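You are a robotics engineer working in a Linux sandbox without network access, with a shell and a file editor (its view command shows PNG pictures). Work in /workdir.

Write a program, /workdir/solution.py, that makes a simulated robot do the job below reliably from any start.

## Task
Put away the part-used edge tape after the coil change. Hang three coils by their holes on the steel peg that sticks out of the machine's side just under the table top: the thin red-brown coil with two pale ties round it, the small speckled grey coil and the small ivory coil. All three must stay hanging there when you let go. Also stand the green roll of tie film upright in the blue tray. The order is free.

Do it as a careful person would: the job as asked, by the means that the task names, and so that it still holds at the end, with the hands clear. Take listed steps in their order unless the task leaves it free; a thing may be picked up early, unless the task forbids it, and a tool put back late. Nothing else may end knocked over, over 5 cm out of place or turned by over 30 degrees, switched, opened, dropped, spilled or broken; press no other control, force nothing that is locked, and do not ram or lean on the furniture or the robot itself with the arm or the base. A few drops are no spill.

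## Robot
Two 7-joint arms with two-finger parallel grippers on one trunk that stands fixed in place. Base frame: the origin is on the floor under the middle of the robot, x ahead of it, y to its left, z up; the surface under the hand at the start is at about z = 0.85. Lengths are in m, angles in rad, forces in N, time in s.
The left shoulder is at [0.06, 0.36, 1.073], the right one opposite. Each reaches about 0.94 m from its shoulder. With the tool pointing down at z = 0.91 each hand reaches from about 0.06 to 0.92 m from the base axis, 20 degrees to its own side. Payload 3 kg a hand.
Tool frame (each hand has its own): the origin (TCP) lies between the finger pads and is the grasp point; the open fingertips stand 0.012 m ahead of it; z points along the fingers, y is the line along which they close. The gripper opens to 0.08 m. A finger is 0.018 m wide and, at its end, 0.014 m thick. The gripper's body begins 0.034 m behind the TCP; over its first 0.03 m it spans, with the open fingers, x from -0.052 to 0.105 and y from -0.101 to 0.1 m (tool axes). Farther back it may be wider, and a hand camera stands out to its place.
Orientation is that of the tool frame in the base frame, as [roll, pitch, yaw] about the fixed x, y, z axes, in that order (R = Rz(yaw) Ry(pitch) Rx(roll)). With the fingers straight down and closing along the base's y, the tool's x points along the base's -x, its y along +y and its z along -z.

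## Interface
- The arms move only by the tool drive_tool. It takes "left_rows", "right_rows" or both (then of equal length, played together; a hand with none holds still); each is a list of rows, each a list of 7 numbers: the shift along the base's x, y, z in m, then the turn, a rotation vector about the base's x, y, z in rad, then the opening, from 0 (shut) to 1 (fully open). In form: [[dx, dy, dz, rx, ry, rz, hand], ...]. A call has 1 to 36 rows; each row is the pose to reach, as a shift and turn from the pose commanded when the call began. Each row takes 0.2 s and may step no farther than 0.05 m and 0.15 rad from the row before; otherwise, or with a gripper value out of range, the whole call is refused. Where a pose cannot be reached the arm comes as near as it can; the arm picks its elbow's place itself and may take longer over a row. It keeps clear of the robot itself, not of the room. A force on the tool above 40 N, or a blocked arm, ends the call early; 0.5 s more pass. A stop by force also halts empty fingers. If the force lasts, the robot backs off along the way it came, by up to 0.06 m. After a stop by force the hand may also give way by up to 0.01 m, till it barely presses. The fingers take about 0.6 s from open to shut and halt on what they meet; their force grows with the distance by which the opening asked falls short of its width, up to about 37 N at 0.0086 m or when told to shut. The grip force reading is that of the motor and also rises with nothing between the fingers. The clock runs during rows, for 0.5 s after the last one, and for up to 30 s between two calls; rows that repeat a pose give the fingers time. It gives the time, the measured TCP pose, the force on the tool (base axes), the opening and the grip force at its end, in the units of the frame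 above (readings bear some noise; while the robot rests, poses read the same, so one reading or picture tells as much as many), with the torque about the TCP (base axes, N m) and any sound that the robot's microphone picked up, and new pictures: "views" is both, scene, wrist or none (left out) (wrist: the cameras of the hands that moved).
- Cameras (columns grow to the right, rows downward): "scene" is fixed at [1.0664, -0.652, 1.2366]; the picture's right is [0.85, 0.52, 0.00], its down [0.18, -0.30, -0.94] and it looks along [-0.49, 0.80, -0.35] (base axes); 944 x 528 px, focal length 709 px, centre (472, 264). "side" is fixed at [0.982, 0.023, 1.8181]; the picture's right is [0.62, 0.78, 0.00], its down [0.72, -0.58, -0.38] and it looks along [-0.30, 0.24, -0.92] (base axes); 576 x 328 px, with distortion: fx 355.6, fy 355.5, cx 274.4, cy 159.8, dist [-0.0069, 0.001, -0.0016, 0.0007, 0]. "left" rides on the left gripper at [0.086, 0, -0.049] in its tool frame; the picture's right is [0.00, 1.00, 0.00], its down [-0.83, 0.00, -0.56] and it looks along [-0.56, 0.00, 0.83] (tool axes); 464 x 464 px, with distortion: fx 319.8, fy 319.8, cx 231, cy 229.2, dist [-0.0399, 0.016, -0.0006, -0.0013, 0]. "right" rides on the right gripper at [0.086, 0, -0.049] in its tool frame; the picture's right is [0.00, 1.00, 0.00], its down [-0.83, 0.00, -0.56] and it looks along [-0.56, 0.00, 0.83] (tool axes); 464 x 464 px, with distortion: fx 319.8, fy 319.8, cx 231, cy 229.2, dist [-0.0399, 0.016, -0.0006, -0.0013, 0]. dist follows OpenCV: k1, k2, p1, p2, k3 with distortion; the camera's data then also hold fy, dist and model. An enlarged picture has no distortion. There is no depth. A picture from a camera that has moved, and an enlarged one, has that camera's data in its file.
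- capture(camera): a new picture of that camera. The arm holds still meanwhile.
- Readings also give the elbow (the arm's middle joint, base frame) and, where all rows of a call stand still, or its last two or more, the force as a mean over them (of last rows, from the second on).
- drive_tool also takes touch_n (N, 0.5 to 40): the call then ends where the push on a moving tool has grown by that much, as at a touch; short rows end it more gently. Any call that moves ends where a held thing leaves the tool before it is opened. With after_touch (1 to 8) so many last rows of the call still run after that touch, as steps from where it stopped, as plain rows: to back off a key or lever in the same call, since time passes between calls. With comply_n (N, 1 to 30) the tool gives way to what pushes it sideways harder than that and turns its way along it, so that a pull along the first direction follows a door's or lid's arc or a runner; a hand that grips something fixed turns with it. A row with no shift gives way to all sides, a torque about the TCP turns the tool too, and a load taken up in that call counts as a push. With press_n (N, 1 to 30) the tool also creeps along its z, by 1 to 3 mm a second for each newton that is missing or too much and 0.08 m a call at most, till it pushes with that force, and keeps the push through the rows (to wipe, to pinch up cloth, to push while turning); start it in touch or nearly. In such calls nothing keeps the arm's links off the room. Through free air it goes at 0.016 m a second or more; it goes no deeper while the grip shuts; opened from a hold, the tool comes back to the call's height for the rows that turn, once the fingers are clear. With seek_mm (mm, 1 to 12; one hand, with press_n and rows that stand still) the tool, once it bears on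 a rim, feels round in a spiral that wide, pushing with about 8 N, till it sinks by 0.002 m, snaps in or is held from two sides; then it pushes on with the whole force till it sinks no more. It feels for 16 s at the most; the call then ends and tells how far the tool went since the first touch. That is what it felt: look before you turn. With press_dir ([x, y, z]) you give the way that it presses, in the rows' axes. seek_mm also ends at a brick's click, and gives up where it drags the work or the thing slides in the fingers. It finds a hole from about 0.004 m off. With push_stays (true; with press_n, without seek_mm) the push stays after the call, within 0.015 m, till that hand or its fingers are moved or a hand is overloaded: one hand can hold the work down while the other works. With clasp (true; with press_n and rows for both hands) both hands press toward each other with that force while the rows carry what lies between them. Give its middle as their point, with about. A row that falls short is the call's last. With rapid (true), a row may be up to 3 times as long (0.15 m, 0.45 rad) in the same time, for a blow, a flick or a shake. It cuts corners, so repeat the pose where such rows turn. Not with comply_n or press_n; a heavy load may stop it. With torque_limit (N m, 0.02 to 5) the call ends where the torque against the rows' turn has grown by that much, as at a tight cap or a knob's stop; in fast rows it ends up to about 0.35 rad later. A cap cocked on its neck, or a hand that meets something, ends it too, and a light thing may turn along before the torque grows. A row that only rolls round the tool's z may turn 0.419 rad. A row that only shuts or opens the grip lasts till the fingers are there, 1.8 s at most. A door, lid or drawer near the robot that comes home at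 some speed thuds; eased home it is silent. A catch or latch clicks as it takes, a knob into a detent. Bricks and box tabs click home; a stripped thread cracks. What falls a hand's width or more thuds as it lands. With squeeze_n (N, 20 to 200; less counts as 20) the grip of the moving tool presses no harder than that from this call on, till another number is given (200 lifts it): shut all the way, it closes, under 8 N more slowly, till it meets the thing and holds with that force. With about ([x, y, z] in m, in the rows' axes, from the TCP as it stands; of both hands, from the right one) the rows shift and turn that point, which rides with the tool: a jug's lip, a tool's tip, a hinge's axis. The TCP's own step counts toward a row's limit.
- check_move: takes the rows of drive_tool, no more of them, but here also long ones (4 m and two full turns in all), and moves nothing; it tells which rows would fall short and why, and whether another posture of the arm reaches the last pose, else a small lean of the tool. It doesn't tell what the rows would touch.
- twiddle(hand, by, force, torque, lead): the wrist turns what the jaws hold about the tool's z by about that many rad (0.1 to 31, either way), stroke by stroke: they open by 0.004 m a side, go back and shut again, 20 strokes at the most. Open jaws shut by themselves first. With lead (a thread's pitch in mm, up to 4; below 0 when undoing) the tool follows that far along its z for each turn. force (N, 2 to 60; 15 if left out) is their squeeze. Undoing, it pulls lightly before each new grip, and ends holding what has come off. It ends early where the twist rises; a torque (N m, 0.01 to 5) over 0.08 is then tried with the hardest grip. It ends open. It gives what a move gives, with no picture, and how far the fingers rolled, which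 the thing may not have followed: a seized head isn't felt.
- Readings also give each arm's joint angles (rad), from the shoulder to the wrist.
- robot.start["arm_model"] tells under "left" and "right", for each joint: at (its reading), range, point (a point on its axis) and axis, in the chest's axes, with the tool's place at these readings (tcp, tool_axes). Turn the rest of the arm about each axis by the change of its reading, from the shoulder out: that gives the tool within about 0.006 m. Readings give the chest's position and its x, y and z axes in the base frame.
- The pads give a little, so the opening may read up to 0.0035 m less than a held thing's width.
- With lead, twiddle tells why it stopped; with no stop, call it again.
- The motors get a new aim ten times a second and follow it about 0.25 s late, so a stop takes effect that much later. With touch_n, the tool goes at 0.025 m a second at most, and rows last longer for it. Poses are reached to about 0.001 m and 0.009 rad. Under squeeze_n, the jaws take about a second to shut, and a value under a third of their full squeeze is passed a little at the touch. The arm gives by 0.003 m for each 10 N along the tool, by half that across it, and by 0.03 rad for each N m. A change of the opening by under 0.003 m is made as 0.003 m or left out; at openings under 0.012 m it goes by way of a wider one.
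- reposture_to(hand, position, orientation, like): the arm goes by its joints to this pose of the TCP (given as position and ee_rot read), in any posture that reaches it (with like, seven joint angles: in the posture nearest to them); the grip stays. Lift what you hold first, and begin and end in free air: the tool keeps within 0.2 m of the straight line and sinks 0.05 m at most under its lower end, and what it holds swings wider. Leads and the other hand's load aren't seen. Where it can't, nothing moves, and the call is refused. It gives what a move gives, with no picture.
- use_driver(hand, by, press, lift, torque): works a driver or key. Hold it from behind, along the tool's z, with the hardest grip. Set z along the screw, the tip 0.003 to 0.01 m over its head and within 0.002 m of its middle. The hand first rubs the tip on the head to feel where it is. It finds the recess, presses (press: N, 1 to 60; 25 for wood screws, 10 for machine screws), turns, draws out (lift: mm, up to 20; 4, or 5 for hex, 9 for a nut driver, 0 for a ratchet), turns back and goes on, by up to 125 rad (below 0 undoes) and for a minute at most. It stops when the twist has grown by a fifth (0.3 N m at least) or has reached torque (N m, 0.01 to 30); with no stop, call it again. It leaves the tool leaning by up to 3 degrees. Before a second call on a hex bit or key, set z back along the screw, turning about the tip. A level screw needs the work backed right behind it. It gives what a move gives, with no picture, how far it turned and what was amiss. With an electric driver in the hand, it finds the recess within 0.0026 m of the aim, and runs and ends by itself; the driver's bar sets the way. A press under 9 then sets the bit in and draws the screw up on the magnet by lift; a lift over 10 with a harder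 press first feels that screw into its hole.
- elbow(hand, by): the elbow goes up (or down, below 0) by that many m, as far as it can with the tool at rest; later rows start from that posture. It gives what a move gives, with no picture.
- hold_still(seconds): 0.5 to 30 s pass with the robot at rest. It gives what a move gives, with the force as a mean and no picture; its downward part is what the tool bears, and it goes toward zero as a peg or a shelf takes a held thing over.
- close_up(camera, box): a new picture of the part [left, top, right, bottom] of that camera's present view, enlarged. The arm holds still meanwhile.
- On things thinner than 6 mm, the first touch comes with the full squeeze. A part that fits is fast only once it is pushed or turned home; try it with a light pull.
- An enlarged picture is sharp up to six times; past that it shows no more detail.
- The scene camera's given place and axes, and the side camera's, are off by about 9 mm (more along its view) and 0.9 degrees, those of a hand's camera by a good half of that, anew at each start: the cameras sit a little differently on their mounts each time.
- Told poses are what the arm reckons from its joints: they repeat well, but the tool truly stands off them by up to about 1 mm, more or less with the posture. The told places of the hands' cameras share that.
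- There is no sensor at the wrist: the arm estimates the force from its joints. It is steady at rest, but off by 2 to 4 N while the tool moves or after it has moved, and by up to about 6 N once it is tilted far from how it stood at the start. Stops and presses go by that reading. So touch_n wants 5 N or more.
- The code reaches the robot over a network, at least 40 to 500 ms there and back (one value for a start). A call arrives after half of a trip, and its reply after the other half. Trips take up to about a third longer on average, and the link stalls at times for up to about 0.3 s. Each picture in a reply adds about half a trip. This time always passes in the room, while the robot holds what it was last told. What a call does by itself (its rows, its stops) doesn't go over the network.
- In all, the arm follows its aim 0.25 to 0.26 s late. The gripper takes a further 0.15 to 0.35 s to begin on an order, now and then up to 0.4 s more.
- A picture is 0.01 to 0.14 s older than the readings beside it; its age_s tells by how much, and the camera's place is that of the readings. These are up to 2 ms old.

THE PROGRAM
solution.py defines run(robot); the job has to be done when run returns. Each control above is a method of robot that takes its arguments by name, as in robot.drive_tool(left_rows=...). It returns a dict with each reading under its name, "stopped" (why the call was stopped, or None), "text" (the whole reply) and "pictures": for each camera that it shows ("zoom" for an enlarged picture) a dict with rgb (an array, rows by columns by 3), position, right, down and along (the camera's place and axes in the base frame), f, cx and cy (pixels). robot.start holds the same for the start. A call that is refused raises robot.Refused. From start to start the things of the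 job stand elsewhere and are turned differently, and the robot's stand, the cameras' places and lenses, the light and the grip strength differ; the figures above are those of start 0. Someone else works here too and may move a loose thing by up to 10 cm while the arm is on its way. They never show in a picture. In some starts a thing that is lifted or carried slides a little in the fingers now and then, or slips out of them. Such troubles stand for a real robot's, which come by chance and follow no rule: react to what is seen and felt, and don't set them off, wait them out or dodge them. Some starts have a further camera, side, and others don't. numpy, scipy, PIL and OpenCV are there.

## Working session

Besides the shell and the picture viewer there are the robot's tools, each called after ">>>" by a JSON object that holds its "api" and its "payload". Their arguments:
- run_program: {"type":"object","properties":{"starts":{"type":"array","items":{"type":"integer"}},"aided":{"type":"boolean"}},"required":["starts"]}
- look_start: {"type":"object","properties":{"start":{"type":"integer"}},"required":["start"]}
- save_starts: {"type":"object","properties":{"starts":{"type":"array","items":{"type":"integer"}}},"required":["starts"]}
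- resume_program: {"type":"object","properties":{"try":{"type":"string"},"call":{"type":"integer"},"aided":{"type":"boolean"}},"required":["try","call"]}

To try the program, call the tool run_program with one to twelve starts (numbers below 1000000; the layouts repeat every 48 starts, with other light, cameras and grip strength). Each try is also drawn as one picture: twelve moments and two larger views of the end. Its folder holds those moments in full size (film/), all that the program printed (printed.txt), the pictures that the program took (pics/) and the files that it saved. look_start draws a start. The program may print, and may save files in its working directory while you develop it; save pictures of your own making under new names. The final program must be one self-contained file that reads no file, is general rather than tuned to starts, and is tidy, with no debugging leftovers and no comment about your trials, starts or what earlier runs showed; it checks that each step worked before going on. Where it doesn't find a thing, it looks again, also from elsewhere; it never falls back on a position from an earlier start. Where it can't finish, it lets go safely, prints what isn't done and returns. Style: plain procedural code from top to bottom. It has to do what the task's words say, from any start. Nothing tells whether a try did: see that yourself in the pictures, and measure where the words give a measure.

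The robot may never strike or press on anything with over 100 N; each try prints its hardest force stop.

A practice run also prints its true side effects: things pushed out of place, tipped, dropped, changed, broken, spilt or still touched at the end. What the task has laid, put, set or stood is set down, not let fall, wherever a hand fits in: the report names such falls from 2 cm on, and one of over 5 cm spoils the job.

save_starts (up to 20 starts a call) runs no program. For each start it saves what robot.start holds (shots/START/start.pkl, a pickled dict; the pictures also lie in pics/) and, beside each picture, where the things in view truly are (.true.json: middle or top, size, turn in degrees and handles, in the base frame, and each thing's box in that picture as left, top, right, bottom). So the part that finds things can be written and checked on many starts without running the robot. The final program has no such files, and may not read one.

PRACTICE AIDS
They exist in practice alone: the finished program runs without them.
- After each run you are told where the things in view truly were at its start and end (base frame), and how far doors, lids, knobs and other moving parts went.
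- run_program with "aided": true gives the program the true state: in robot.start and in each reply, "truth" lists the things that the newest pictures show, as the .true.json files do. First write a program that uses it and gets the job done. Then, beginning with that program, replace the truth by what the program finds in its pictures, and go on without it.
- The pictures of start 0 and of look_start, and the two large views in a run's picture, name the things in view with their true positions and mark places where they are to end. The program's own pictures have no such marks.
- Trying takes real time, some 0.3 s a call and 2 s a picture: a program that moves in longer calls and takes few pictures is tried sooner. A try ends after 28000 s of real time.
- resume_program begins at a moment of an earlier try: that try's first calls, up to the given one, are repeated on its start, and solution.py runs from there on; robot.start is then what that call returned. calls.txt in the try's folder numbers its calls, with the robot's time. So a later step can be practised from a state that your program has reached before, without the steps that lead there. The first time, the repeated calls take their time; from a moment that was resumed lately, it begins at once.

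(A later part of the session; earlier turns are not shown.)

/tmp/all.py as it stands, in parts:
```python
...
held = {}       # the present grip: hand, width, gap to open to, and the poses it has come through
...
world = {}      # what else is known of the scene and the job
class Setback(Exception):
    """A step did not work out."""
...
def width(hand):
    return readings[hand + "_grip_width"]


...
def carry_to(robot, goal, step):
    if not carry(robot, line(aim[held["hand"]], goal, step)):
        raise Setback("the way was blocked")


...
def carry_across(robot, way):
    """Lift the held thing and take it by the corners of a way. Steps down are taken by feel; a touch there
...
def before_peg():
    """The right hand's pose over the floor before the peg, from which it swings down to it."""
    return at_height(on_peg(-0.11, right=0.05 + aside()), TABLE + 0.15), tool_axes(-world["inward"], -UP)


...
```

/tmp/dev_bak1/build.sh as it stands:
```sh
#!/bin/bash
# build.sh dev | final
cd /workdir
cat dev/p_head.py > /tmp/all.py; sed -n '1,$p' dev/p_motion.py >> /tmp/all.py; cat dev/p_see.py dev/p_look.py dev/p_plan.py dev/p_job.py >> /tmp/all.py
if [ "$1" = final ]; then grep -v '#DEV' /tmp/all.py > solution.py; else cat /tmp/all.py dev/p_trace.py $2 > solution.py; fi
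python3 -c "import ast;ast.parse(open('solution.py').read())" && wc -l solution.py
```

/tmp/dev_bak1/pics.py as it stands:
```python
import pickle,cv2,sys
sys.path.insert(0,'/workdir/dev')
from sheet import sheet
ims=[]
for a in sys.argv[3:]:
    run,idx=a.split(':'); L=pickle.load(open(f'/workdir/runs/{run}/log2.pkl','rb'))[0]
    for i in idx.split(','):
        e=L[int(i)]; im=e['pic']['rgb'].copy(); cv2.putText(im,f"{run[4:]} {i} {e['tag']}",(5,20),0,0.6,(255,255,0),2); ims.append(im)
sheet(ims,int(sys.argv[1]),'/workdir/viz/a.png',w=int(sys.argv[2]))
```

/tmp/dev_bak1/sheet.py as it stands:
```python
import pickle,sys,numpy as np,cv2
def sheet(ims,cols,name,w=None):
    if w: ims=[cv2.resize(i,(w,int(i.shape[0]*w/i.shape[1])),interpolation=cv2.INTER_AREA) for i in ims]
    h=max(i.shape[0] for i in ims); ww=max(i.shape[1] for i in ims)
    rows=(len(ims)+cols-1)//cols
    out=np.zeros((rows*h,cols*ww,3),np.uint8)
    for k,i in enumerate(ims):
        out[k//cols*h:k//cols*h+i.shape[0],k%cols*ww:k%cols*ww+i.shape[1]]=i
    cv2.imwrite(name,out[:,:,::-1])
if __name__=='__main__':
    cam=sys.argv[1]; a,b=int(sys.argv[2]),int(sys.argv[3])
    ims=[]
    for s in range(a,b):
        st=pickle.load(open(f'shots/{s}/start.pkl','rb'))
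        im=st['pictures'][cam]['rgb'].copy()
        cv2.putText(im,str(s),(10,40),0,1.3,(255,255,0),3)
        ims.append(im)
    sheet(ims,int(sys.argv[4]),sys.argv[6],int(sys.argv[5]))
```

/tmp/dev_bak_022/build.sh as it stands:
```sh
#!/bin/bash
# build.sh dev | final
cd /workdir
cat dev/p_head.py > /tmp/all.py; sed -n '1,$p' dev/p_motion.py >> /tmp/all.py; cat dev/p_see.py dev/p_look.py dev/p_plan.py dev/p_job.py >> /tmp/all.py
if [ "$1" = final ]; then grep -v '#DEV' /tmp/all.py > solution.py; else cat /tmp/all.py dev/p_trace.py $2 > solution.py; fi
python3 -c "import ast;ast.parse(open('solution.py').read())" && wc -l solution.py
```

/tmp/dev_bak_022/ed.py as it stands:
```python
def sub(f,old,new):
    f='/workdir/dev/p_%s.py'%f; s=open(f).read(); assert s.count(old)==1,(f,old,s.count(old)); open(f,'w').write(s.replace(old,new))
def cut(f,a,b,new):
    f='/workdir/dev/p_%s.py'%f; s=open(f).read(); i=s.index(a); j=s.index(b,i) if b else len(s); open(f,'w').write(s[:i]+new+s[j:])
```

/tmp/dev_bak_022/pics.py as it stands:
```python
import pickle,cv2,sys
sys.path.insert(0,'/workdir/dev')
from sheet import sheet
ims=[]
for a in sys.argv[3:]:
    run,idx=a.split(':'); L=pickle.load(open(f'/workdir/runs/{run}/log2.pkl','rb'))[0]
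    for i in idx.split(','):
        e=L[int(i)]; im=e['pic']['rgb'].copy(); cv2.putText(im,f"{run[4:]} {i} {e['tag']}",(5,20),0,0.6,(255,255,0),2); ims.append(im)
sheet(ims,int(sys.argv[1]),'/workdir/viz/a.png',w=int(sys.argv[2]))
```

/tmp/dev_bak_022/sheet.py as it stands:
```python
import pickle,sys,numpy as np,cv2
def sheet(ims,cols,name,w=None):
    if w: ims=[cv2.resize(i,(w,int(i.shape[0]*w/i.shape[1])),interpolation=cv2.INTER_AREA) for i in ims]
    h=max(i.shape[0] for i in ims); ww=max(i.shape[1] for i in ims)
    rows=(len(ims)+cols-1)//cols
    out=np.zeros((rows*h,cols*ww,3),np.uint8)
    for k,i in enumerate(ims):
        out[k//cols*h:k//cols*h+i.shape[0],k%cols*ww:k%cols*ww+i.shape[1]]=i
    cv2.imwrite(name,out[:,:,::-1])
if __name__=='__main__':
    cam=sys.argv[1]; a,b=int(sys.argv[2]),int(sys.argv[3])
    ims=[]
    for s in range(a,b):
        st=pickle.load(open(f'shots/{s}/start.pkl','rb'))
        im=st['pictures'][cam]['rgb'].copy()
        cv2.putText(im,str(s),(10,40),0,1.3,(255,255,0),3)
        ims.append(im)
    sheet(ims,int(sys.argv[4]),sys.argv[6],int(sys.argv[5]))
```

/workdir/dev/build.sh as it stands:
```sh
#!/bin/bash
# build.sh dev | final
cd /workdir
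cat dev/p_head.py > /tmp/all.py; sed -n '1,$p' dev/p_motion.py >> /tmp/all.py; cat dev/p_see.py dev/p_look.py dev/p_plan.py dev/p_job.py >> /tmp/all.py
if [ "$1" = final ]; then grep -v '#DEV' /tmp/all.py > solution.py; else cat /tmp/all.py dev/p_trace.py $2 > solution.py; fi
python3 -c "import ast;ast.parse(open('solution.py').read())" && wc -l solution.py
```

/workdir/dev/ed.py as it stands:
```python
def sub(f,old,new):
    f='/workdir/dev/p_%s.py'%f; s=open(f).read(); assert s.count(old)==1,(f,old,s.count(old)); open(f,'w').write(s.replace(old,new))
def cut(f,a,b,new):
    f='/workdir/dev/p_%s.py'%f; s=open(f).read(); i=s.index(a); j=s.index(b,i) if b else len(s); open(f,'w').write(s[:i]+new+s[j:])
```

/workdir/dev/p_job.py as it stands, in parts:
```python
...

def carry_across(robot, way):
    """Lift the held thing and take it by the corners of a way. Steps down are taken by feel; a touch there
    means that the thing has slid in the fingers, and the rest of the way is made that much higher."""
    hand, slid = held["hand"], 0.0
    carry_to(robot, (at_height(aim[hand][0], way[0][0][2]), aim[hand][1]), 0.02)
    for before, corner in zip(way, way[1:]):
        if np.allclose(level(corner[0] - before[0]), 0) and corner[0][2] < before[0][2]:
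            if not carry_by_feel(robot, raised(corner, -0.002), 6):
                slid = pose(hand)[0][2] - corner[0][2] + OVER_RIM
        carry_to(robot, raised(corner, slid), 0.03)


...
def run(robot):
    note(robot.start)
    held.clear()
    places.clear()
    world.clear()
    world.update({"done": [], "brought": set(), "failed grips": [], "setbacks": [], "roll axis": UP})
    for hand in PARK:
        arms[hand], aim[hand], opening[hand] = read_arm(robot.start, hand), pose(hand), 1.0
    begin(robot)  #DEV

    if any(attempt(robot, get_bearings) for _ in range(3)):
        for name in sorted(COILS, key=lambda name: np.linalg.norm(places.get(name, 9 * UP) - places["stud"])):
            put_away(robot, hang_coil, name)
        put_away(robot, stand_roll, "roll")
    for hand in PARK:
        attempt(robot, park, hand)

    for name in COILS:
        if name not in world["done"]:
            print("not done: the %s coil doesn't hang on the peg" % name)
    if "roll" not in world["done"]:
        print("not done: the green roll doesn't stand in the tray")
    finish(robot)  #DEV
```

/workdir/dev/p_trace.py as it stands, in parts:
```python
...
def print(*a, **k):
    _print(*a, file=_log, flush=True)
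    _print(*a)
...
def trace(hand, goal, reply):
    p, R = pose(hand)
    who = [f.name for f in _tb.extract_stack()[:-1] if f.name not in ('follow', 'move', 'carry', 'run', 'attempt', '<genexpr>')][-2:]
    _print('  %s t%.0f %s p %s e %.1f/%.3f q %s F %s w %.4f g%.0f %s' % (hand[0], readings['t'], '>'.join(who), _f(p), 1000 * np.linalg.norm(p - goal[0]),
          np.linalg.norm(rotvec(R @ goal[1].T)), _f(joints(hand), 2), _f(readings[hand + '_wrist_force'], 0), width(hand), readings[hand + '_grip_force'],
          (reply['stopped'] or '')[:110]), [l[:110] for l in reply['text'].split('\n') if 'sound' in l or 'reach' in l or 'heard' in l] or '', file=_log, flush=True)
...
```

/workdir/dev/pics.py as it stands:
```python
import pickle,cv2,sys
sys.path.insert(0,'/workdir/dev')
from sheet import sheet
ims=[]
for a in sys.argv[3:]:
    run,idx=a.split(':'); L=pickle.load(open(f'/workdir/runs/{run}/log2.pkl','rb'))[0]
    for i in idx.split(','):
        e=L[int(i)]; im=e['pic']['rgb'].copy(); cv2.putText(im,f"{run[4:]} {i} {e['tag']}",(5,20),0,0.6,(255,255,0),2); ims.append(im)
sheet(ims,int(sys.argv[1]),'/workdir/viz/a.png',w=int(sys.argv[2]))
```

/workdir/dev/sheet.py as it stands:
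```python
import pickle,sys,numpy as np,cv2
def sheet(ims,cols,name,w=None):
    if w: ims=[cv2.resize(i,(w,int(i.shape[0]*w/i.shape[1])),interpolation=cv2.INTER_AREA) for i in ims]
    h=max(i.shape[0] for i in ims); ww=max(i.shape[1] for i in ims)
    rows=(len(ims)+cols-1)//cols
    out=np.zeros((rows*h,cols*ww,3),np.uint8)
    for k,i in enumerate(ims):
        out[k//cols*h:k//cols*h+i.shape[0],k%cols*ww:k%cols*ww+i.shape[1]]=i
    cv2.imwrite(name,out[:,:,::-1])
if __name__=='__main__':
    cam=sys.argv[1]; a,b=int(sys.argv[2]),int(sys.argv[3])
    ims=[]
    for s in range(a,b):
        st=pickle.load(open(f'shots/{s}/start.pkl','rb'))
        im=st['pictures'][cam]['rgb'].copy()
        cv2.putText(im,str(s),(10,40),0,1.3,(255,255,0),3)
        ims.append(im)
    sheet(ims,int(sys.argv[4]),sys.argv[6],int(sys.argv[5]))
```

>>> {"api": "run_program", "payload": {"starts": [109,105,115,116,117,118,119,120,121,122,123,125], "aided": true}}

```text
start 109: the program ran to its end; ended at 424 s after 174 calls; force stops 0; side effects: none; picture: runs/025_start109/film.png
truly, at the start (base frame, m): red-brown tape coil middle [0.52, 0.128, 0.861], turned -118.0 degrees; coil peg top [0.578, -0.2, 0.757], turned -45.0 degrees; small grey tape coil middle [0.745, -0.107, 0.859], turned 119.0 degrees; small ivory tape coil middle [0.854, 0.181, 0.866], turned 135.0 degrees; green tie film roll middle [0.961, 0.435, 0.886], turned 91.0 degrees; offcut tray top [0.733, 0.388, 0.854], turned 154.0 degrees; tape offcut middle [0.705, 0.359, 0.854], turned 154.0 degrees; tape offcut middle [0.726, 0.376, 0.854], turned 154.0 degrees; blue offcut tray middle [0.733, 0.388, 0.872], turned 154.0 degrees; tape offcut middle [0.731, 0.404, 0.854], turned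 154.0 degrees; tape offcut middle [0.752, 0.421, 0.854], turned 154.0 degrees; hard felt pad middle [0.933, -0.028, 0.862], turned -55.0 degrees
truly, at the end (base frame, m): red-brown tape coil middle [0.583, -0.195, 0.658], turned -44.0 degrees; coil peg top [0.578, -0.2, 0.757], turned -45.0 degrees; small grey tape coil middle [0.608, -0.169, 0.678], turned -71.0 degrees; small ivory tape coil middle [0.56, -0.218, 0.693], turned 142.0 degrees; green tie film roll middle [0.733, 0.388, 0.891], turned 82.0 degrees; offcut tray top [0.733, 0.388, 0.854], turned 154.0 degrees
truly, parts that move: orange tape tip turns from -60 (shut) to 60 (open) degrees: -0 at the start, -0 to -0 on the way, -0 at the end; edge cleaner spray bottle trigger turns from 0 (shut) to 20 (open) degrees: -0 at the start, -0 to -0 on the way, -0 at the end
setback in hang_coil grey: it is no longer where it was
t 424, 34 pictures

start 105: the program ran to its end; ended at 388 s after 180 calls; force stops 0; side effects: none; picture: runs/025_start105/film.png
truly, at the start (base frame, m): red-brown tape coil middle [0.503, 0.368, 0.861], turned -48.0 degrees; coil peg top [0.578, 0.012, 0.757], turned -45.0 degrees; small grey tape coil middle [0.747, 0.081, 0.859], turned 16.0 degrees; small ivory tape coil middle [0.834, 0.396, 0.866], turned 40.0 degrees; green tie film roll middle [0.878, 0.596, 0.886], turned 18.0 degrees; offcut tray top [0.677, 0.556, 0.854], turned 41.0 degrees; blue offcut tray middle [0.677, 0.556, 0.872], turned 41.0 degrees; tape offcut middle [0.668, 0.568, 0.854], turned 41.0 degrees; tape offcut middle [0.699, 0.526, 0.854], turned 41.0 degrees; tape offcut middle [0.692, 0.553, 0.854], turned 41.0 degrees; tape offcut middle [0.661, 0.595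, 0.854], turned 41.0 degrees
truly, at the end (base frame, m): red-brown tape coil middle [0.583, 0.018, 0.658], turned -24.0 degrees; coil peg top [0.578, 0.012, 0.757], turned -45.0 degrees; small grey tape coil middle [0.602, 0.037, 0.678], turned 134.0 degrees; small ivory tape coil middle [0.563, -0.003, 0.693], turned 132.0 degrees; green tie film roll middle [0.677, 0.556, 0.891], turned 55.0 degrees; offcut tray top [0.677, 0.556, 0.854], turned 41.0 degrees
truly, parts that move: orange tape tip turns from -60 (shut) to 60 (open) degrees: -0 at the start, -0 to -0 on the way, -0 at the end; edge cleaner spray bottle trigger turns from 0 (shut) to 20 (open) degrees: -0 at the start, -0 to -0 on the way, -0 at the end
setback in hang_coil grey: the grip failed
t 388, 39 pictures

start 115: the program ran to its end; ended at 341 s after 146 calls; force stops 0; side effects: none; picture: runs/025_start115/film.png
truly, at the start (base frame, m): red-brown tape coil middle [0.44, 0.035, 0.861], turned -126.0 degrees; coil peg top [0.507, -0.271, 0.757], turned -45.0 degrees; small grey tape coil middle [0.66, -0.141, 0.859], turned -45.0 degrees; small ivory tape coil middle [0.815, 0.058, 0.866], turned 44.0 degrees; green tie film roll middle [0.931, 0.322, 0.886], turned -52.0 degrees; offcut tray top [0.646, 0.289, 0.854], turned -103.0 degrees; blue offcut tray middle [0.646, 0.289, 0.872], turned -103.0 degrees; tape offcut middle [0.631, 0.283, 0.854], turned -103.0 degrees; tape offcut middle [0.609, 0.301, 0.854], turned -103.0 degrees; tape offcut middle [0.659, 0.285, 0.854], turned -103.0 degrees; tape offcut middle [0.681, 0.268, 0.854], turned -103.0 degrees; lid middle [0.778, 0.439, 0.974], turned 135.0 degrees; glue pellet jar middle [0.778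, 0.439, 0.914], turned 135.0 degrees; hard felt pad middle [0.863, -0.099, 0.862], turned -55.0 degrees; part label middle [0.905, -0.325, 0.868], turned -135.0 degrees; oak drawer panel middle [0.905, -0.325, 0.859], turned -135.0 degrees
truly, at the end (base frame, m): red-brown tape coil middle [0.516, -0.262, 0.658], turned -45.0 degrees; coil peg top [0.507, -0.271, 0.757], turned -45.0 degrees; small grey tape coil middle [0.538, -0.24, 0.678], turned 129.0 degrees; small ivory tape coil middle [0.49, -0.287, 0.693], turned 136.0 degrees; green tie film roll middle [0.644, 0.289, 0.891], turned -67.0 degrees; offcut tray top [0.646, 0.289, 0.854], turned -103.0 degrees
truly, parts that move: edge cleaner spray bottle trigger turns from 0 (shut) to 20 (open) degrees: -0 at the start, -0 to -0 on the way, -0 at the end
setback in hang_coil red: the grip failed
t 341, 30 pictures

start 116: the program ran to its end; ended at 436 s after 186 calls; force stops 0; side effects: coil brown on the floor; picture: runs/025_start116/film.png
truly, at the start (base frame, m): red-brown tape coil middle [0.501, 0.032, 0.861], turned -136.0 degrees; coil peg top [0.507, -0.271, 0.757], turned -45.0 degrees; small grey tape coil middle [0.67, -0.199, 0.859], turned 100.0 degrees; small ivory tape coil middle [0.785, 0.078, 0.866], turned -135.0 degrees; green tie film roll middle [0.864, 0.2, 0.886], turned 129.0 degrees; offcut tray top [0.578, 0.274, 0.854], turned -45.0 degrees; blue offcut tray middle [0.578, 0.274, 0.872], turned -45.0 degrees; tape offcut middle [0.549, 0.249, 0.854], turned -45.0 degrees; tape offcut middle [0.575, 0.258, 0.854], turned -45.0 degrees; tape offcut middle [0.588, 0.283, 0.854], turned -45.0 degrees; tape offcut middle [0.614, 0.293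, 0.854], turned -45.0 degrees; lid middle [0.778, 0.439, 0.974], turned 135.0 degrees; glue pellet jar middle [0.778, 0.439, 0.914], turned 135.0 degrees; part label middle [0.905, -0.325, 0.868], turned -135.0 degrees; oak drawer panel middle [0.905, -0.325, 0.859], turned -135.0 degrees; hard felt pad middle [0.863, -0.099, 0.862], turned -55.0 degrees
truly, at the end (base frame, m): red-brown tape coil middle [0.378, -0.505, 0.011], turned 108.0 degrees; coil peg top [0.507, -0.271, 0.757], turned -45.0 degrees; small grey tape coil middle [0.537, -0.241, 0.678], turned 154.0 degrees; small ivory tape coil middle [0.511, -0.267, 0.69], turned -45.0 degrees; green tie film roll middle [0.576, 0.276, 0.891], turned 72.0 degrees; offcut tray top [0.578, 0.274, 0.854], turned -45.0 degrees
setback in hang_coil red: it slipped
setback in stand_roll roll: it slipped
not done: the red coil doesn't hang on the peg
t 436, 42 pictures

start 117: the program ran to its end; ended at 368 s after 151 calls; force stops 0; side effects: none; picture: runs/025_start117/film.png
truly, at the start (base frame, m): red-brown tape coil middle [0.486, 0.32, 0.861], turned -43.0 degrees; coil peg top [0.542, -0.023, 0.757], turned -45.0 degrees; small grey tape coil middle [0.733, 0.064, 0.859], turned 65.0 degrees; small ivory tape coil middle [0.829, 0.392, 0.866], turned 146.0 degrees; green tie film roll middle [0.899, 0.595, 0.886], turned 90.0 degrees; offcut tray top [0.653, 0.51, 0.854], turned -152.0 degrees; blue offcut tray middle [0.653, 0.51, 0.872], turned -152.0 degrees; tape offcut middle [0.639, 0.517, 0.854], turned -152.0 degrees; tape offcut middle [0.659, 0.469, 0.854], turned -153.0 degrees; tape offcut middle [0.658, 0.497, 0.854], turned -152.0 degrees; tape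 offcut middle [0.638, 0.545, 0.854], turned -152.0 degrees; lid middle [0.813, 0.686, 0.974], turned 135.0 degrees; hard felt pad middle [0.898, 0.148, 0.862], turned -55.0 degrees; glue pellet jar middle [0.813, 0.686, 0.914], turned 135.0 degrees; part label middle [0.94, -0.078, 0.868], turned -135.0 degrees; oak drawer panel middle [0.94, -0.078, 0.859], turned -135.0 degrees
truly, at the end (base frame, m): red-brown tape coil middle [0.547, -0.018, 0.658], turned -24.0 degrees; coil peg top [0.542, -0.023, 0.757], turned -45.0 degrees; small grey tape coil middle [0.569, 0.004, 0.679], turned 138.0 degrees; small ivory tape coil middle [0.524, -0.041, 0.693], turned 142.0 degrees; green tie film roll middle [0.651, 0.509, 0.891], turned 112.0 degrees; offcut tray top [0.653, 0.51, 0.854], turned -153.0 degrees
truly, parts that move: orange tape tip turns from -60 (shut) to 60 (open) degrees: -0 at the start, -0 to -0 on the way, -0 at the end; loose tape end turns from -60 (shut) to 60 (open) degrees: -0 at the start, -0 to -0 on the way, -0 at the end; edge cleaner spray bottle trigger turns from 0 (shut) to 20 (open) degrees: -0 at the start, -0 to -0 on the way, -0 at the end
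t 368, 30 pictures

start 118: the program ran to its end; ended at 362 s after 157 calls; force stops 0; side effects: none; picture: runs/025_start118/film.png
truly, at the start (base frame, m): red-brown tape coil middle [0.481, 0.311, 0.861], turned -135.0 degrees; coil peg top [0.507, 0.012, 0.757], turned -45.0 degrees; small grey tape coil middle [0.686, 0.148, 0.859], turned -135.0 degrees; small ivory tape coil middle [0.793, 0.349, 0.866], turned 61.0 degrees; green tie film roll middle [0.958, 0.405, 0.886], turned -64.0 degrees; offcut tray top [0.651, 0.54, 0.854], turned 105.0 degrees; tape offcut middle [0.609, 0.542, 0.854], turned 105.0 degrees; tape offcut middle [0.637, 0.537, 0.854], turned 105.0 degrees; blue offcut tray middle [0.651, 0.54, 0.872], turned 105.0 degrees; tape offcut middle [0.66, 0.552, 0.854], turned 105.0 degrees; tape offcut middle [0.688, 0.548, 0.854], turned 105.0 degrees; part label middle [0.905, -0.042, 0.868], turned -135.0 degrees; oak drawer panel middle [0.905, -0.042, 0.859], turned -135.0 degrees; hard felt pad middle [0.863, 0.184, 0.862], turned -55.0 degrees
truly, at the end (base frame, m): red-brown tape coil middle [0.513, 0.019, 0.658], turned -46.0 degrees; coil peg top [0.507, 0.012, 0.757], turned -45.0 degrees; small grey tape coil middle [0.532, 0.037, 0.679], turned -44.0 degrees; small ivory tape coil middle [0.489, -0.006, 0.693], turned 134.0 degrees; green tie film roll middle [0.649, 0.539, 0.891], turned -64.0 degrees; offcut tray top [0.651, 0.54, 0.854], turned 105.0 degrees; tape offcut middle [0.609, 0.542, 0.854], turned 105.0 degrees
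t 362, 32 pictures

start 119: the program ran to its end; ended at 399 s after 150 calls; force stops 0; side effects: none; picture: runs/025_start119/film.png
truly, at the start (base frame, m): red-brown tape coil middle [0.503, 0.281, 0.861], turned -52.0 degrees; coil peg top [0.507, 0.012, 0.757], turned -45.0 degrees; small grey tape coil middle [0.72, 0.082, 0.859], turned 148.0 degrees; small ivory tape coil middle [0.786, 0.382, 0.866], turned 148.0 degrees; green tie film roll middle [0.7, 0.516, 0.886], turned 171.0 degrees; offcut tray top [0.589, 0.589, 0.854], turned -134.0 degrees; tape offcut middle [0.574, 0.591, 0.854], turned -135.0 degrees; blue offcut tray middle [0.589, 0.589, 0.872], turned -134.0 degrees; tape offcut middle [0.608, 0.552, 0.854], turned -135.0 degrees; tape offcut middle [0.564, 0.617, 0.854], turned -135.0 degrees; tape offcut middle [0.598, 0.579, 0.854], turned -135.0 degrees
truly, at the end (base frame, m): red-brown tape coil middle [0.511, 0.016, 0.659], turned -24.0 degrees; coil peg top [0.507, 0.012, 0.757], turned -45.0 degrees; small grey tape coil middle [0.529, 0.037, 0.678], turned -57.0 degrees; small ivory tape coil middle [0.489, -0.006, 0.693], turned 142.0 degrees; green tie film roll middle [0.588, 0.588, 0.891], turned 171.0 degrees; offcut tray top [0.589, 0.589, 0.854], turned -134.0 degrees; tape offcut middle [0.564, 0.617, 0.854], turned -135.0 degrees; tape offcut middle [0.574, 0.591, 0.854], turned -135.0 degrees; blue offcut tray middle [0.589, 0.589, 0.872], turned -134.0 degrees; tape offcut middle [0.598, 0.579, 0.854], turned -134.0 degrees; tape offcut middle [0.608, 0.552, 0.854], turned -135.0 degrees
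truly, parts that move: orange tape tip turns from -60 (shut) to 60 (open) degrees: -0 at the start, -0 to -0 on the way, -0 at the end
t 399, 30 pictures

start 120: the program ran to its end; ended at 351 s after 150 calls; force stops 0; side effects: none; picture: runs/025_start120/film.png
truly, at the start (base frame, m): red-brown tape coil middle [0.518, 0.32, 0.861], turned 146.0 degrees; coil peg top [0.578, 0.012, 0.757], turned -45.0 degrees; small grey tape coil middle [0.756, 0.076, 0.859], turned -85.0 degrees; small ivory tape coil middle [0.858, 0.371, 0.866], turned 61.0 degrees; green tie film roll middle [0.864, 0.601, 0.886], turned 130.0 degrees; offcut tray top [0.708, 0.599, 0.854], turned 131.0 degrees
truly, at the end (base frame, m): red-brown tape coil middle [0.585, 0.016, 0.657], turned -108.0 degrees; coil peg top [0.578, 0.012, 0.757], turned -45.0 degrees; small grey tape coil middle [0.602, 0.037, 0.679], turned -36.0 degrees; small ivory tape coil middle [0.561, -0.005, 0.692], turned 135.0 degrees; green tie film roll middle [0.706, 0.599, 0.891], turned 130.0 degrees; offcut tray top [0.708, 0.599, 0.854], turned 131.0 degrees
truly, parts that move: orange tape tip turns from -60 (shut) to 60 (open) degrees: -0 at the start, -0 to -0 on the way, -0 at the end; edge cleaner spray bottle trigger turns from 0 (shut) to 20 (open) degrees: -0 at the start, -0 to -0 on the way, -0 at the end
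t 351, 30 pictures

start 121: the program ran to its end; ended at 442 s after 170 calls; force stops 0; side effects: none; picture: runs/025_start121/film.png
truly, at the start (base frame, m): red-brown tape coil middle [0.554, 0.297, 0.861], turned 140.0 degrees; coil peg top [0.578, 0.012, 0.757], turned -45.0 degrees; small grey tape coil middle [0.771, 0.067, 0.859], turned 36.0 degrees; small ivory tape coil middle [0.865, 0.33, 0.866], turned -137.0 degrees; green tie film roll middle [0.938, 0.497, 0.886], turned 132.0 degrees; offcut tray top [0.688, 0.589, 0.854], turned 22.0 degrees; blue offcut tray middle [0.688, 0.589, 0.872], turned 22.0 degrees; tape offcut middle [0.7, 0.553, 0.854], turned 22.0 degrees; tape offcut middle [0.684, 0.602, 0.854], turned 22.0 degrees; tape offcut middle [0.701, 0.581, 0.854], turned 22.0 degrees; tape offcut middle [0.685, 0.63, 0.854], turned 22.0 degrees
truly, at the end (base frame, m): red-brown tape coil middle [0.584, 0.018, 0.658], turned 157.0 degrees; coil peg top [0.578, 0.012, 0.757], turned -45.0 degrees; small grey tape coil middle [0.601, 0.035, 0.679], turned 136.0 degrees; small ivory tape coil middle [0.558, -0.008, 0.693], turned -46.0 degrees; green tie film roll middle [0.688, 0.589, 0.891], turned -164.0 degrees; offcut tray top [0.688, 0.589, 0.854], turned 22.0 degrees
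truly, parts that move: orange tape tip turns from -60 (shut) to 60 (open) degrees: -0 at the start, -0 to -0 on the way, -0 at the end; edge cleaner spray bottle trigger turns from 0 (shut) to 20 (open) degrees: -0 at the start, -0 to -0 on the way, -0 at the end
setback in hang_coil grey: it is no longer where it was
setback in hang_coil ivory: it slipped
t 442, 34 pictures

start 122: the program ran to its end; ended at 397 s after 150 calls; force stops 0; side effects: none; picture: runs/025_start122/film.png
truly, at the start (base frame, m): red-brown tape coil middle [0.516, 0.215, 0.861], turned -144.0 degrees; coil peg top [0.578, -0.129, 0.757], turned -45.0 degrees; small grey tape coil middle [0.711, -0.046, 0.859], turned -28.0 degrees; small ivory tape coil middle [0.853, 0.197, 0.866], turned -45.0 degrees; green tie film roll middle [0.924, 0.469, 0.886], turned 22.0 degrees; offcut tray top [0.708, 0.441, 0.854], turned 29.0 degrees; blue offcut tray middle [0.708, 0.441, 0.872], turned 29.0 degrees; tape offcut middle [0.724, 0.406, 0.854], turned 29.0 degrees; tape offcut middle [0.702, 0.453, 0.854], turned 29.0 degrees; tape offcut middle [0.722, 0.434, 0.854], turned 29.0 degrees; tape offcut middle [0.7, 0.481, 0.854], turned 29.0 degrees; lid middle [0.849, 0.58, 0.974], turned 135.0 degrees
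truly, at the end (base frame, m): red-brown tape coil middle [0.585, -0.123, 0.658], turned -46.0 degrees; coil peg top [0.578, -0.129, 0.757], turned -45.0 degrees; small grey tape coil middle [0.603, -0.105, 0.679], turned 127.0 degrees; small ivory tape coil middle [0.561, -0.146, 0.693], turned -24.0 degrees; green tie film roll middle [0.705, 0.442, 0.891], turned 52.0 degrees; offcut tray top [0.708, 0.441, 0.854], turned 29.0 degrees
truly, parts that move: edge cleaner spray bottle trigger turns from 0 (shut) to 20 (open) degrees: -0 at the start, -0 to -0 on the way, -0 at the end
t 397, 30 pictures

start 123: the program ran to its end; ended at 326 s after 141 calls; force stops 0; side effects: none; picture: runs/025_start123/film.png
truly, at the start (base frame, m): red-brown tape coil middle [0.443, 0.065, 0.861], turned 35.0 degrees; coil peg top [0.507, -0.271, 0.757], turned -45.0 degrees; small grey tape coil middle [0.651, -0.118, 0.859], turned -136.0 degrees; small ivory tape coil middle [0.796, 0.051, 0.866], turned -40.0 degrees; green tie film roll middle [0.84, 0.341, 0.886], turned -126.0 degrees; offcut tray top [0.658, 0.32, 0.854], turned 60.0 degrees; lid middle [0.778, 0.439, 0.974], turned 135.0 degrees; blue offcut tray middle [0.658, 0.32, 0.872], turned 60.0 degrees; tape offcut middle [0.646, 0.328, 0.854], turned 60.0 degrees; tape offcut middle [0.63, 0.35, 0.854], turned 60.0 degrees; tape offcut middle [0.673, 0.321, 0.854], turned 60.0 degrees; tape offcut middle [0.689, 0.299, 0.854], turned 60.0 degrees; glue pellet jar middle [0.778, 0.439, 0.914], turned 135.0 degrees; steel measuring cup middle [0.87, 0.474, 0.89], turned -135.0 degrees; hard felt pad middle [0.863, -0.099, 0.862], turned -55.0 degrees; part label middle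 [0.905, -0.325, 0.868], turned -135.0 degrees
truly, at the end (base frame, m): red-brown tape coil middle [0.513, -0.264, 0.658], turned 133.0 degrees; coil peg top [0.507, -0.271, 0.757], turned -45.0 degrees; small grey tape coil middle [0.531, -0.246, 0.679], turned -42.0 degrees; small ivory tape coil middle [0.49, -0.287, 0.692], turned 121.0 degrees; green tie film roll middle [0.657, 0.318, 0.891], turned -127.0 degrees; offcut tray top [0.658, 0.32, 0.854], turned 60.0 degrees
truly, parts that move: edge cleaner spray bottle trigger turns from 0 (shut) to 20 (open) degrees: -0 at the start, -0 to -0 on the way, -0 at the end
setback in hang_coil grey: it slipped
t 326, 28 pictures

start 125: the program ran to its end; ended at 359 s after 151 calls; force stops 0; side effects: none; picture: runs/025_start125/film.png
truly, at the start (base frame, m): red-brown tape coil middle [0.526, 0.417, 0.861], turned -52.0 degrees; coil peg top [0.578, 0.083, 0.757], turned -45.0 degrees; small grey tape coil middle [0.738, 0.158, 0.859], turned 100.0 degrees; small ivory tape coil middle [0.904, 0.441, 0.866], turned 40.0 degrees; green tie film roll middle [0.759, 0.737, 0.886], turned -76.0 degrees; offcut tray top [0.658, 0.625, 0.854], turned -56.0 degrees; tape offcut middle [0.625, 0.606, 0.854], turned -56.0 degrees; blue offcut tray middle [0.658, 0.625, 0.872], turned -56.0 degrees; tape offcut middle [0.652, 0.61, 0.854], turned -56.0 degrees; tape offcut middle [0.67, 0.632, 0.854], turned -56.0 degrees; tape offcut middle [0.697, 0.636, 0.854], turned -56.0 degrees
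truly, at the end (base frame, m): red-brown tape coil middle [0.583, 0.087, 0.658], turned -25.0 degrees; coil peg top [0.578, 0.083, 0.757], turned -45.0 degrees; small grey tape coil middle [0.602, 0.107, 0.679], turned 143.0 degrees; small ivory tape coil middle [0.56, 0.065, 0.692], turned 132.0 degrees; green tie film roll middle [0.659, 0.626, 0.891], turned -77.0 degrees; offcut tray top [0.658, 0.625, 0.854], turned -56.0 degrees; tape offcut middle [0.625, 0.606, 0.854], turned -56.0 degrees
truly, parts that move: orange tape tip turns from -60 (shut) to 60 (open) degrees: -0 at the start, -0 to -0 on the way, -0 at the end; edge cleaner spray bottle trigger turns from 0 (shut) to 20 (open) degrees: -0 at the start, -0 to -0 on the way, -0 at the end
t 359, 30 pictures
```

```bash
cd /workdir && grep -n -B14 -A5 'red: it slipped' runs/025_start116/trace.txt | sed -E 's/ q( -?[0-9.]+){7}//' | cut -c1-220; echo; echo ALL SLIPS; grep -h -B1 -E 'setback in hang_coil.*slipped' runs/01[2-9]*/trace.txt runs/02*/trace.txt | grep -v '^--' | paste - - | awk '{for(i=1;i<=NF;i++) if($i=="hang_coil") n=$(i+1); print $1,$3,$7,n}' | awk '{k=$1" "$2" "$4; c[k]++} END{for(k in c) print k,c[k]}' | sort; echo; awk '/locate_roll/{f=1} f' runs/025_start116/trace.txt | grep -E 'SEE (plan|roll|lying|core)|setback|look_at' | cut -c1-110
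```

```text
100-  r t146 look>travel p 0.426 -0.034 1.072 e 0.9/0.003 F 1 -1 1 w 0.0795 g0  
101-PIC 19 locate_coil right
102-SEE coil red 0.502 0.031 0.872 0.39 err 1 -1 11
103-SEE tray tray 0.582 0.285 0.850 0.37 err 4 11 -4
104-SEE roll roll 0.871 0.202 0.886 0.24 err 7 2 0
105-  r t150 approach>travel p 0.417 -0.044 1.060 e 0.4/0.002 F -0 0 1 w 0.0795 g0  
106-  r t152 take_coil>approach p 0.417 -0.044 0.934 e 0.4/0.002 F 0 0 2 w 0.0625 g0  
107-PIC 20 approach right
108-SEE coil red 0.503 0.032 0.872 0.29 err 2 0 11
109-  r t156 take>feel p 0.418 -0.043 0.864 e 0.4/0.001 F 0 -0 2 w 0.0625 g0  
110-  r t158 take>set_fingers p 0.418 -0.044 0.864 e 0.5/0.006 F 0 -1 2 w 0.0298 g20  
111-  r t160 carry_across>carry_to p 0.418 -0.044 0.909 e 0.6/0.005 F 1 1 -6 w 0.0301 g21  
112-  r t165 carry_across>carry_to p 0.567 -0.283 0.909 e 0.2/0.007 F -1 0 -5 w 0.0321 g21  
113-  r t167 hang_coil>carry_to p 0.423 -0.427 0.999 e 1.2/0.004 F 0 0 1 w 0.0000 g15 stopped in row 9 (right hand): the held thing left the tool; the commanded pose is now the measured one ['heard: thud, thud']
114:setback in hang_coil red: it slipped
115-  r t168 recover>set_fingers p 0.424 -0.427 0.999 e 0.4/0.002 F 0 0 1 w 0.0000 g16  
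116-  r t169 recover>set_fingers p 0.424 -0.427 0.999 e 0.3/0.002 F 0 0 1 w 0.0631 g0  
117-  r t171 recover>retrace p 0.460 -0.389 0.976 e 1.1/0.004 F -2 -2 0 w 0.0631 g0  
118-  r t172 recover>rise p 0.460 -0.390 1.060 e 0.6/0.003 F 0 -1 -1 w 0.0631 g0  
119-  r t176 look>travel p 0.426 -0.035 1.072 e 0.3/0.004 F 1 -1 1 w 0.0631 g0  

ALL SLIPS
l carry_across>carry_to grey: 2
l carry_across>carry_to ivory: 12
r carry_across>carry_to grey: 6
r carry_across>carry_to ivory: 5
r carry_across>carry_to red: 14
r hang_coil>carry_to grey: 4
r hang_coil>carry_to red: 1

SEE roll roll 0.865 0.200 0.886 0.04 err 1 -0 0
SEE core core 11.139 0.00 
SEE plan roll 0.000 0.000 0.021 15.000 0.046 5.000 0.002 0.002 0.000 1.000 1.000 0.00 
SEE roll roll 0.863 0.201 0.886 0.04 err -1 1 0
SEE core core 11.155 0.00 
setback in stand_roll roll: it slipped
SEE lying roll 0.817 0.241 0.880 0.04 err -0 0 1
PIC 37 look_at_end left
SEE core core 10.892 0.00 
SEE plan roll 0.000 0.000 0.027 65.000 0.065 4.000 0.004 0.005 0.000 0.000 1.000 0.01 
SEE lying roll 0.816 0.241 0.880 0.03 err -1 -0 1
SEE core core 11.006 0.00 
SEE roll roll 0.580 0.027 0.886 0.06 err -1 -1 0
SEE core core 11.201 0.00 
SEE plan roll 0.000 0.000 0.021 0.000 0.046 6.000 0.001 0.001 0.000 1.000 1.000 0.00 
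SEE roll roll 0.579 0.029 0.886 0.03 err -2 1 0
SEE core core 11.276 0.00 
SEE roll roll 0.575 0.277 0.891 0.07 err -1 1 0
SEE core core 11.142 0.00 
```

```bash
cd /workdir && cat > /tmp/t22.py <<'E'
import glob,re
rows=[]
for f in sorted(glob.glob('/workdir/runs/012*/trace.txt')+glob.glob('/workdir/runs/016*/trace.txt')+glob.glob('/workdir/runs/02*/trace.txt')):
    cur=None; name=None
    for l in open(f):
        if l.startswith('SEE coil'): name=l.split()[2]
        m=re.match(r'  r t(\d+) (\S+) p (\S+) (\S+) (\S+) .* F (\S+) (\S+) (\S+) w (\S+) g(\d+)',l)
        if m:
            t,who=int(m[1]),m[2]; w=float(m[9])*1000
            if who=='take>set_fingers': cur=dict(f=f.split('/')[-2],name=name,t0=t,w=[w],g=m[10],ph=[],Fz=[float(m[8])],end='?'); 
            elif cur and who in('carry_across>carry_to','hang_coil>carry_to','hang_coil>thread'):
                cur['w'].append(w); cur['ph'].append(who); cur['Fz'].append(float(m[8])); cur['t']=t-cur['t0']; cur['p']=m[3],m[4],m[5]
        if cur and l.startswith('SEE thread'): cur['end']='ok %s'%l.split()[5]; rows.append(cur); cur=None
        if cur and l.startswith('setback'):
            if cur['ph']: cur['end']='SLIP '+cur['ph'][-1]+' t%d'%cur['t']; rows.append(cur)
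            cur=None
for n in('red','grey','ivory'):
    R=[r for r in rows if r['name']==n]; print(n,len(R),sum('SLIP' in r['end'] for r in R))
    for r in R:
        k=[i for i,p in enumerate(r['ph']) if p=='carry_across>carry_to'][-1]+1
        if 'SLIP hang' in r['end'] or ('ok' in r['end'] and abs(r['w'][k]-r['w'][0])>.9): print('  ',r['f'],'g'+r['g'],[round(w,1) for w in r['w']],r['Fz'],r['end'])
print([r['end'].split()[-1] for r in rows if 'SLIP' in r['end']])
E
python3 /tmp/t22.py
```

```text
red 95 16
   012_start13 g34 [28.8, 27.8, 27.8, 27.8, 27.8, 27.8] [0.0, -7.0, -6.0, -7.0, -5.0, -7.0] ok -0.001
   012_start19 g21 [28.4, 30.4, 30.4, 30.4, 31.0, 30.7] [2.0, -5.0, -4.0, -5.0, -3.0, -4.0] SLIP hang_coil>thread t20
   012_start19 g21 [28.1, 28.1, 30.7, 30.7, 29.0, 29.0] [2.0, -4.0, -8.0, -6.0, -2.0, -3.0] ok 0.011
   016_start57 g32 [29.1, 28.0, 28.0, 28.0, 28.0, 28.0] [2.0, -5.0, -4.0, -5.0, -4.0, -3.0] ok 0.012
   016_start58 g30 [29.4, 28.1, 28.1, 28.1, 28.1, 27.8] [2.0, -6.0, -6.0, -7.0, -6.0, -5.0] ok 0.015
   021_start71 g32 [29.4, 28.3, 28.3, 28.3, 28.3, 28.3] [0.0, -7.0, -5.0, -6.0, -7.0, -7.0] ok 0.013
   021_start81 g30 [29.1, 28.0, 28.0, 28.0, 27.9, 28.1] [0.0, -8.0, -5.0, -7.0, -9.0, -8.0] ok -0.000
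   023_start59 g30 [29.1, 28.1, 28.1, 28.1, 28.1, 28.1] [4.0, -4.0, -3.0, -4.0, -4.0, -3.0] ok -0.007
   024_start105 g37 [28.9, 27.8, 27.8, 27.8, 27.8, 27.8] [3.0, -6.0, -4.0, -5.0, -6.0, -3.0] ok 0.012
   024_start107 g29 [29.4, 28.2, 28.2, 28.2, 28.2, 28.2] [-1.0, -6.0, -5.0, -6.0, -2.0, -1.0] ok -0.006
   025_start116 g20 [29.8, 30.1, 32.1, 0.0] [2.0, -6.0, -5.0, 1.0] SLIP hang_coil>carry_to t9
   025_start122 g45 [28.6, 27.7, 27.7, 27.7, 27.7, 27.7] [2.0, -4.0, -4.0, -5.0, -4.0, -5.0] ok 0.007
grey 89 8
   022_start53 g29 [17.7, 17.7, 17.7, 0.0] [1.0, -1.0, -1.0, -0.0] SLIP hang_coil>carry_to t4
   022_start62 g34 [17.6, 17.6, 17.6, 0.0] [3.0, 0.0, -0.0, 3.0] SLIP hang_coil>carry_to t5
   023_start76 g30 [19.5, 19.5, 19.5, 0.0] [-1.0, -2.0, -2.0, -0.0] SLIP hang_coil>carry_to t5
   023_start76 g30 [18.9, 17.9, 17.9, 17.9, 17.3, 17.0] [1.0, 1.0, -2.0, -1.0, 2.0, 0.0] ok 0.005
ivory 87 6
   016_start56 g40 [18.2, 17.2, 17.2, 17.2, 17.2, 17.2] [0.0, -4.0, -4.0, -4.0, -3.0, -4.0] ok 0.008
['t2', 't20', 't2', 't1', 't1', 't4', 't2', 't3', 't2', 't4', 't1', 't4', 't2', 't2', 't1', 't4', 't5', 't1', 't1', 't5', 't2', 't1', 't1', 't1', 't1', 't1', 't2', 't1', 't9', 't3']
```

```bash
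cd /workdir && cat >> /tmp/t22.py <<'E'
print()
for r in sorted([r for r in rows if r['name']=='red' and int(r['g'])<=26],key=lambda r:int(r['g'])): print('  ',r['f'],'g'+r['g'],[round(w,1) for w in r['w']],r['Fz'],r['end'])
import collections
print(sorted({r['f'].split('start')[1]:int(r['g']) for r in rows}.values()))
E
python3 /tmp/t22.py | awk '/^$/{f=1} f'; awk '$2>155 && $2<170' runs/025_start116/calls.txt; python3 dev/pics.py 2 460 025_start116:19,20; ls runs/025_start116/film
```

```text
   016_start60 g20 [27.8, 0.0] [1.0, -2.0] SLIP carry_across>carry_to t2
   016_start60 g20 [27.8, 28.8, 0.0] [1.0, -7.0, -0.0] SLIP carry_across>carry_to t3
   016_start60 g20 [28.2, 28.8, 28.8, 29.1, 28.2, 29.4] [1.0, -8.0, -6.0, -7.0, -8.0, -8.0] ok 0.015
   025_start116 g20 [29.8, 30.1, 32.1, 0.0] [2.0, -6.0, -5.0, 1.0] SLIP hang_coil>carry_to t9
   012_start19 g21 [28.4, 30.4, 30.4, 30.4, 31.0, 30.7] [2.0, -5.0, -4.0, -5.0, -3.0, -4.0] SLIP hang_coil>thread t20
   012_start19 g21 [28.1, 28.1, 30.7, 30.7, 29.0, 29.0] [2.0, -4.0, -8.0, -6.0, -2.0, -3.0] ok 0.011
   023_start99 g21 [29.0, 19.0] [-1.0, -2.0] SLIP carry_across>carry_to t1
   023_start99 g21 [27.8, 28.1, 28.5, 28.5, 28.3, 30.7] [-1.0, -7.0, -7.0, -7.0, -11.0, -13.0] ok 0.025
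   021_start78 g22 [28.7, 0.0] [-0.0, -1.0] SLIP carry_across>carry_to t2
   021_start78 g22 [27.7, 27.9, 27.9, 27.9, 27.9, 28.1] [-1.0, -8.0, -7.0, -6.0, -5.0, -6.0] ok 0.007
   022_start61 g22 [28.5, 28.2, 28.2, 28.2, 28.2, 28.5] [-1.0, -5.0, -6.0, -6.0, -3.0, -0.0] ok -0.000
   016_start63 g23 [28.0, 27.9, 27.9, 27.9, 27.9, 28.0] [1.0, -5.0, -6.0, -6.0, -6.0, -6.0] ok 0.008
   024_start104 g23 [29.4, 28.6, 28.6, 28.6, 28.4, 28.4] [1.0, -6.0, -6.0, -7.0, -8.0, -7.0] ok -0.004
   012_start35 g24 [29.8, 30.1, 30.1, 30.1, 30.1, 30.7] [3.0, -7.0, -6.0, -6.0, -5.0, -5.0] ok 0.017
   024_start103 g24 [30.0, 30.0, 30.0, 30.0, 30.0, 30.0] [2.0, -3.0, -5.0, -5.0, -5.0, -5.0] ok 0.000
   024_start106 g24 [30.0, 30.0, 30.0, 30.0, 30.0, 30.8] [0.0, -7.0, -6.0, -7.0, -6.0, -5.0] ok 0.020
   012_start21 g25 [27.9, 27.7, 27.7, 27.9, 27.7, 27.9] [-1.0, -5.0, -6.0, -7.0, -5.0, -6.0] ok -0.002
   016_start55 g25 [30.2, 30.0, 30.0, 30.0, 30.0, 30.2] [0.0, -6.0, -5.0, -5.0, -5.0, -8.0] ok 0.001
   021_start79 g25 [28.2, 27.9, 28.9, 28.9, 27.5, 27.9] [1.0, -4.0, -6.0, -5.0, -3.0, -5.0] ok 0.005
   025_start115 g25 [28.8, 28.1, 29.7, 29.7, 28.4, 28.6] [1.0, -6.0, -4.0, -6.0, -8.0, -8.0] ok 0.001
   022_start49 g26 [28.4, 28.1, 28.1, 28.1, 28.1, 28.1] [2.0, -7.0, -7.0, -7.0, -4.0, -6.0] ok 0.009
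[20, 21, 21, 21, 22, 22, 23, 23, 24, 24, 24, 24, 25, 25, 25, 26, 27, 29, 29, 29, 29, 29, 29, 30, 30, 30, 30, 30, 30, 31, 31, 31, 31, 31, 32, 32, 32, 33, 33, 33, 33, 33, 34, 34, 34, 34, 34, 35, 35, 35, 35, 37, 37, 38, 38, 39, 39, 39, 39, 40, 40, 41, 41, 42, 42, 42, 42, 42, 42, 43, 44, 44, 44, 45, 45]
69 156.2 s drive_tool
70 158.3 s drive_tool
71 160.3 s drive_tool
72 164.7 s drive_tool
73 167.1 s drive_tool
74 168.1 s drive_tool
75 169.4 s drive_tool
00_0s.png
01_29s.png
02_49s.png
03_74s.png
04_100s.png
05_120s.png
06_156s.png
07_186s.png
08_238s.png
09_300s.png
10_364s.png
11_436s.png
```

View /workdir/viz/a.png

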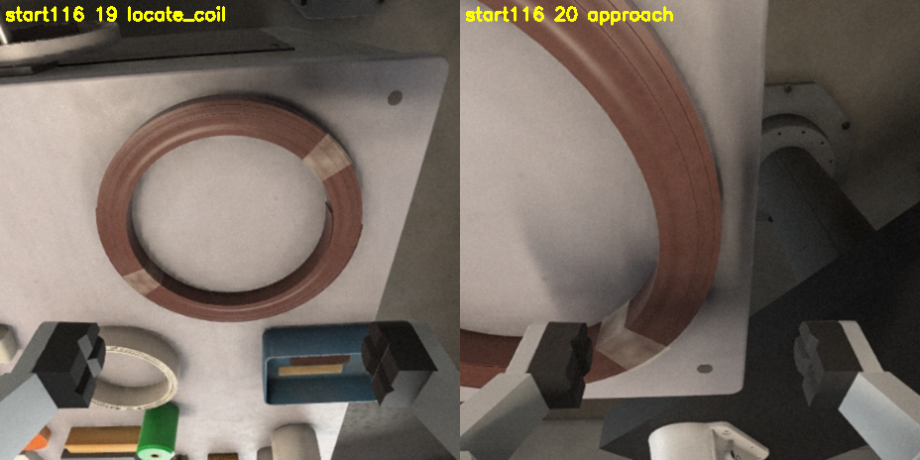

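```bash
cd /workdir && python3 - <<'E'
exec(open('/workdir/dev/ed.py').read())
sub('job','''    carry_across(robot, way)
    carry_to(robot, before_peg(), 0.04)''','''    carry_across(robot, way)
    if width("right") > held["width"] + 0.0015 and name not in world["sagged"]:
        world["sagged"].add(name)
        world["failed grips"].append(grip)
        raise Setback("it sags and pries the fingers apart")
    carry_to(robot, before_peg(), 0.04)''')
sub('job','''"brought": set(), ''','''"brought": set(), "sagged": set(), ''')
E
dev/build.sh dev
```

```text
1428 solution.py
```

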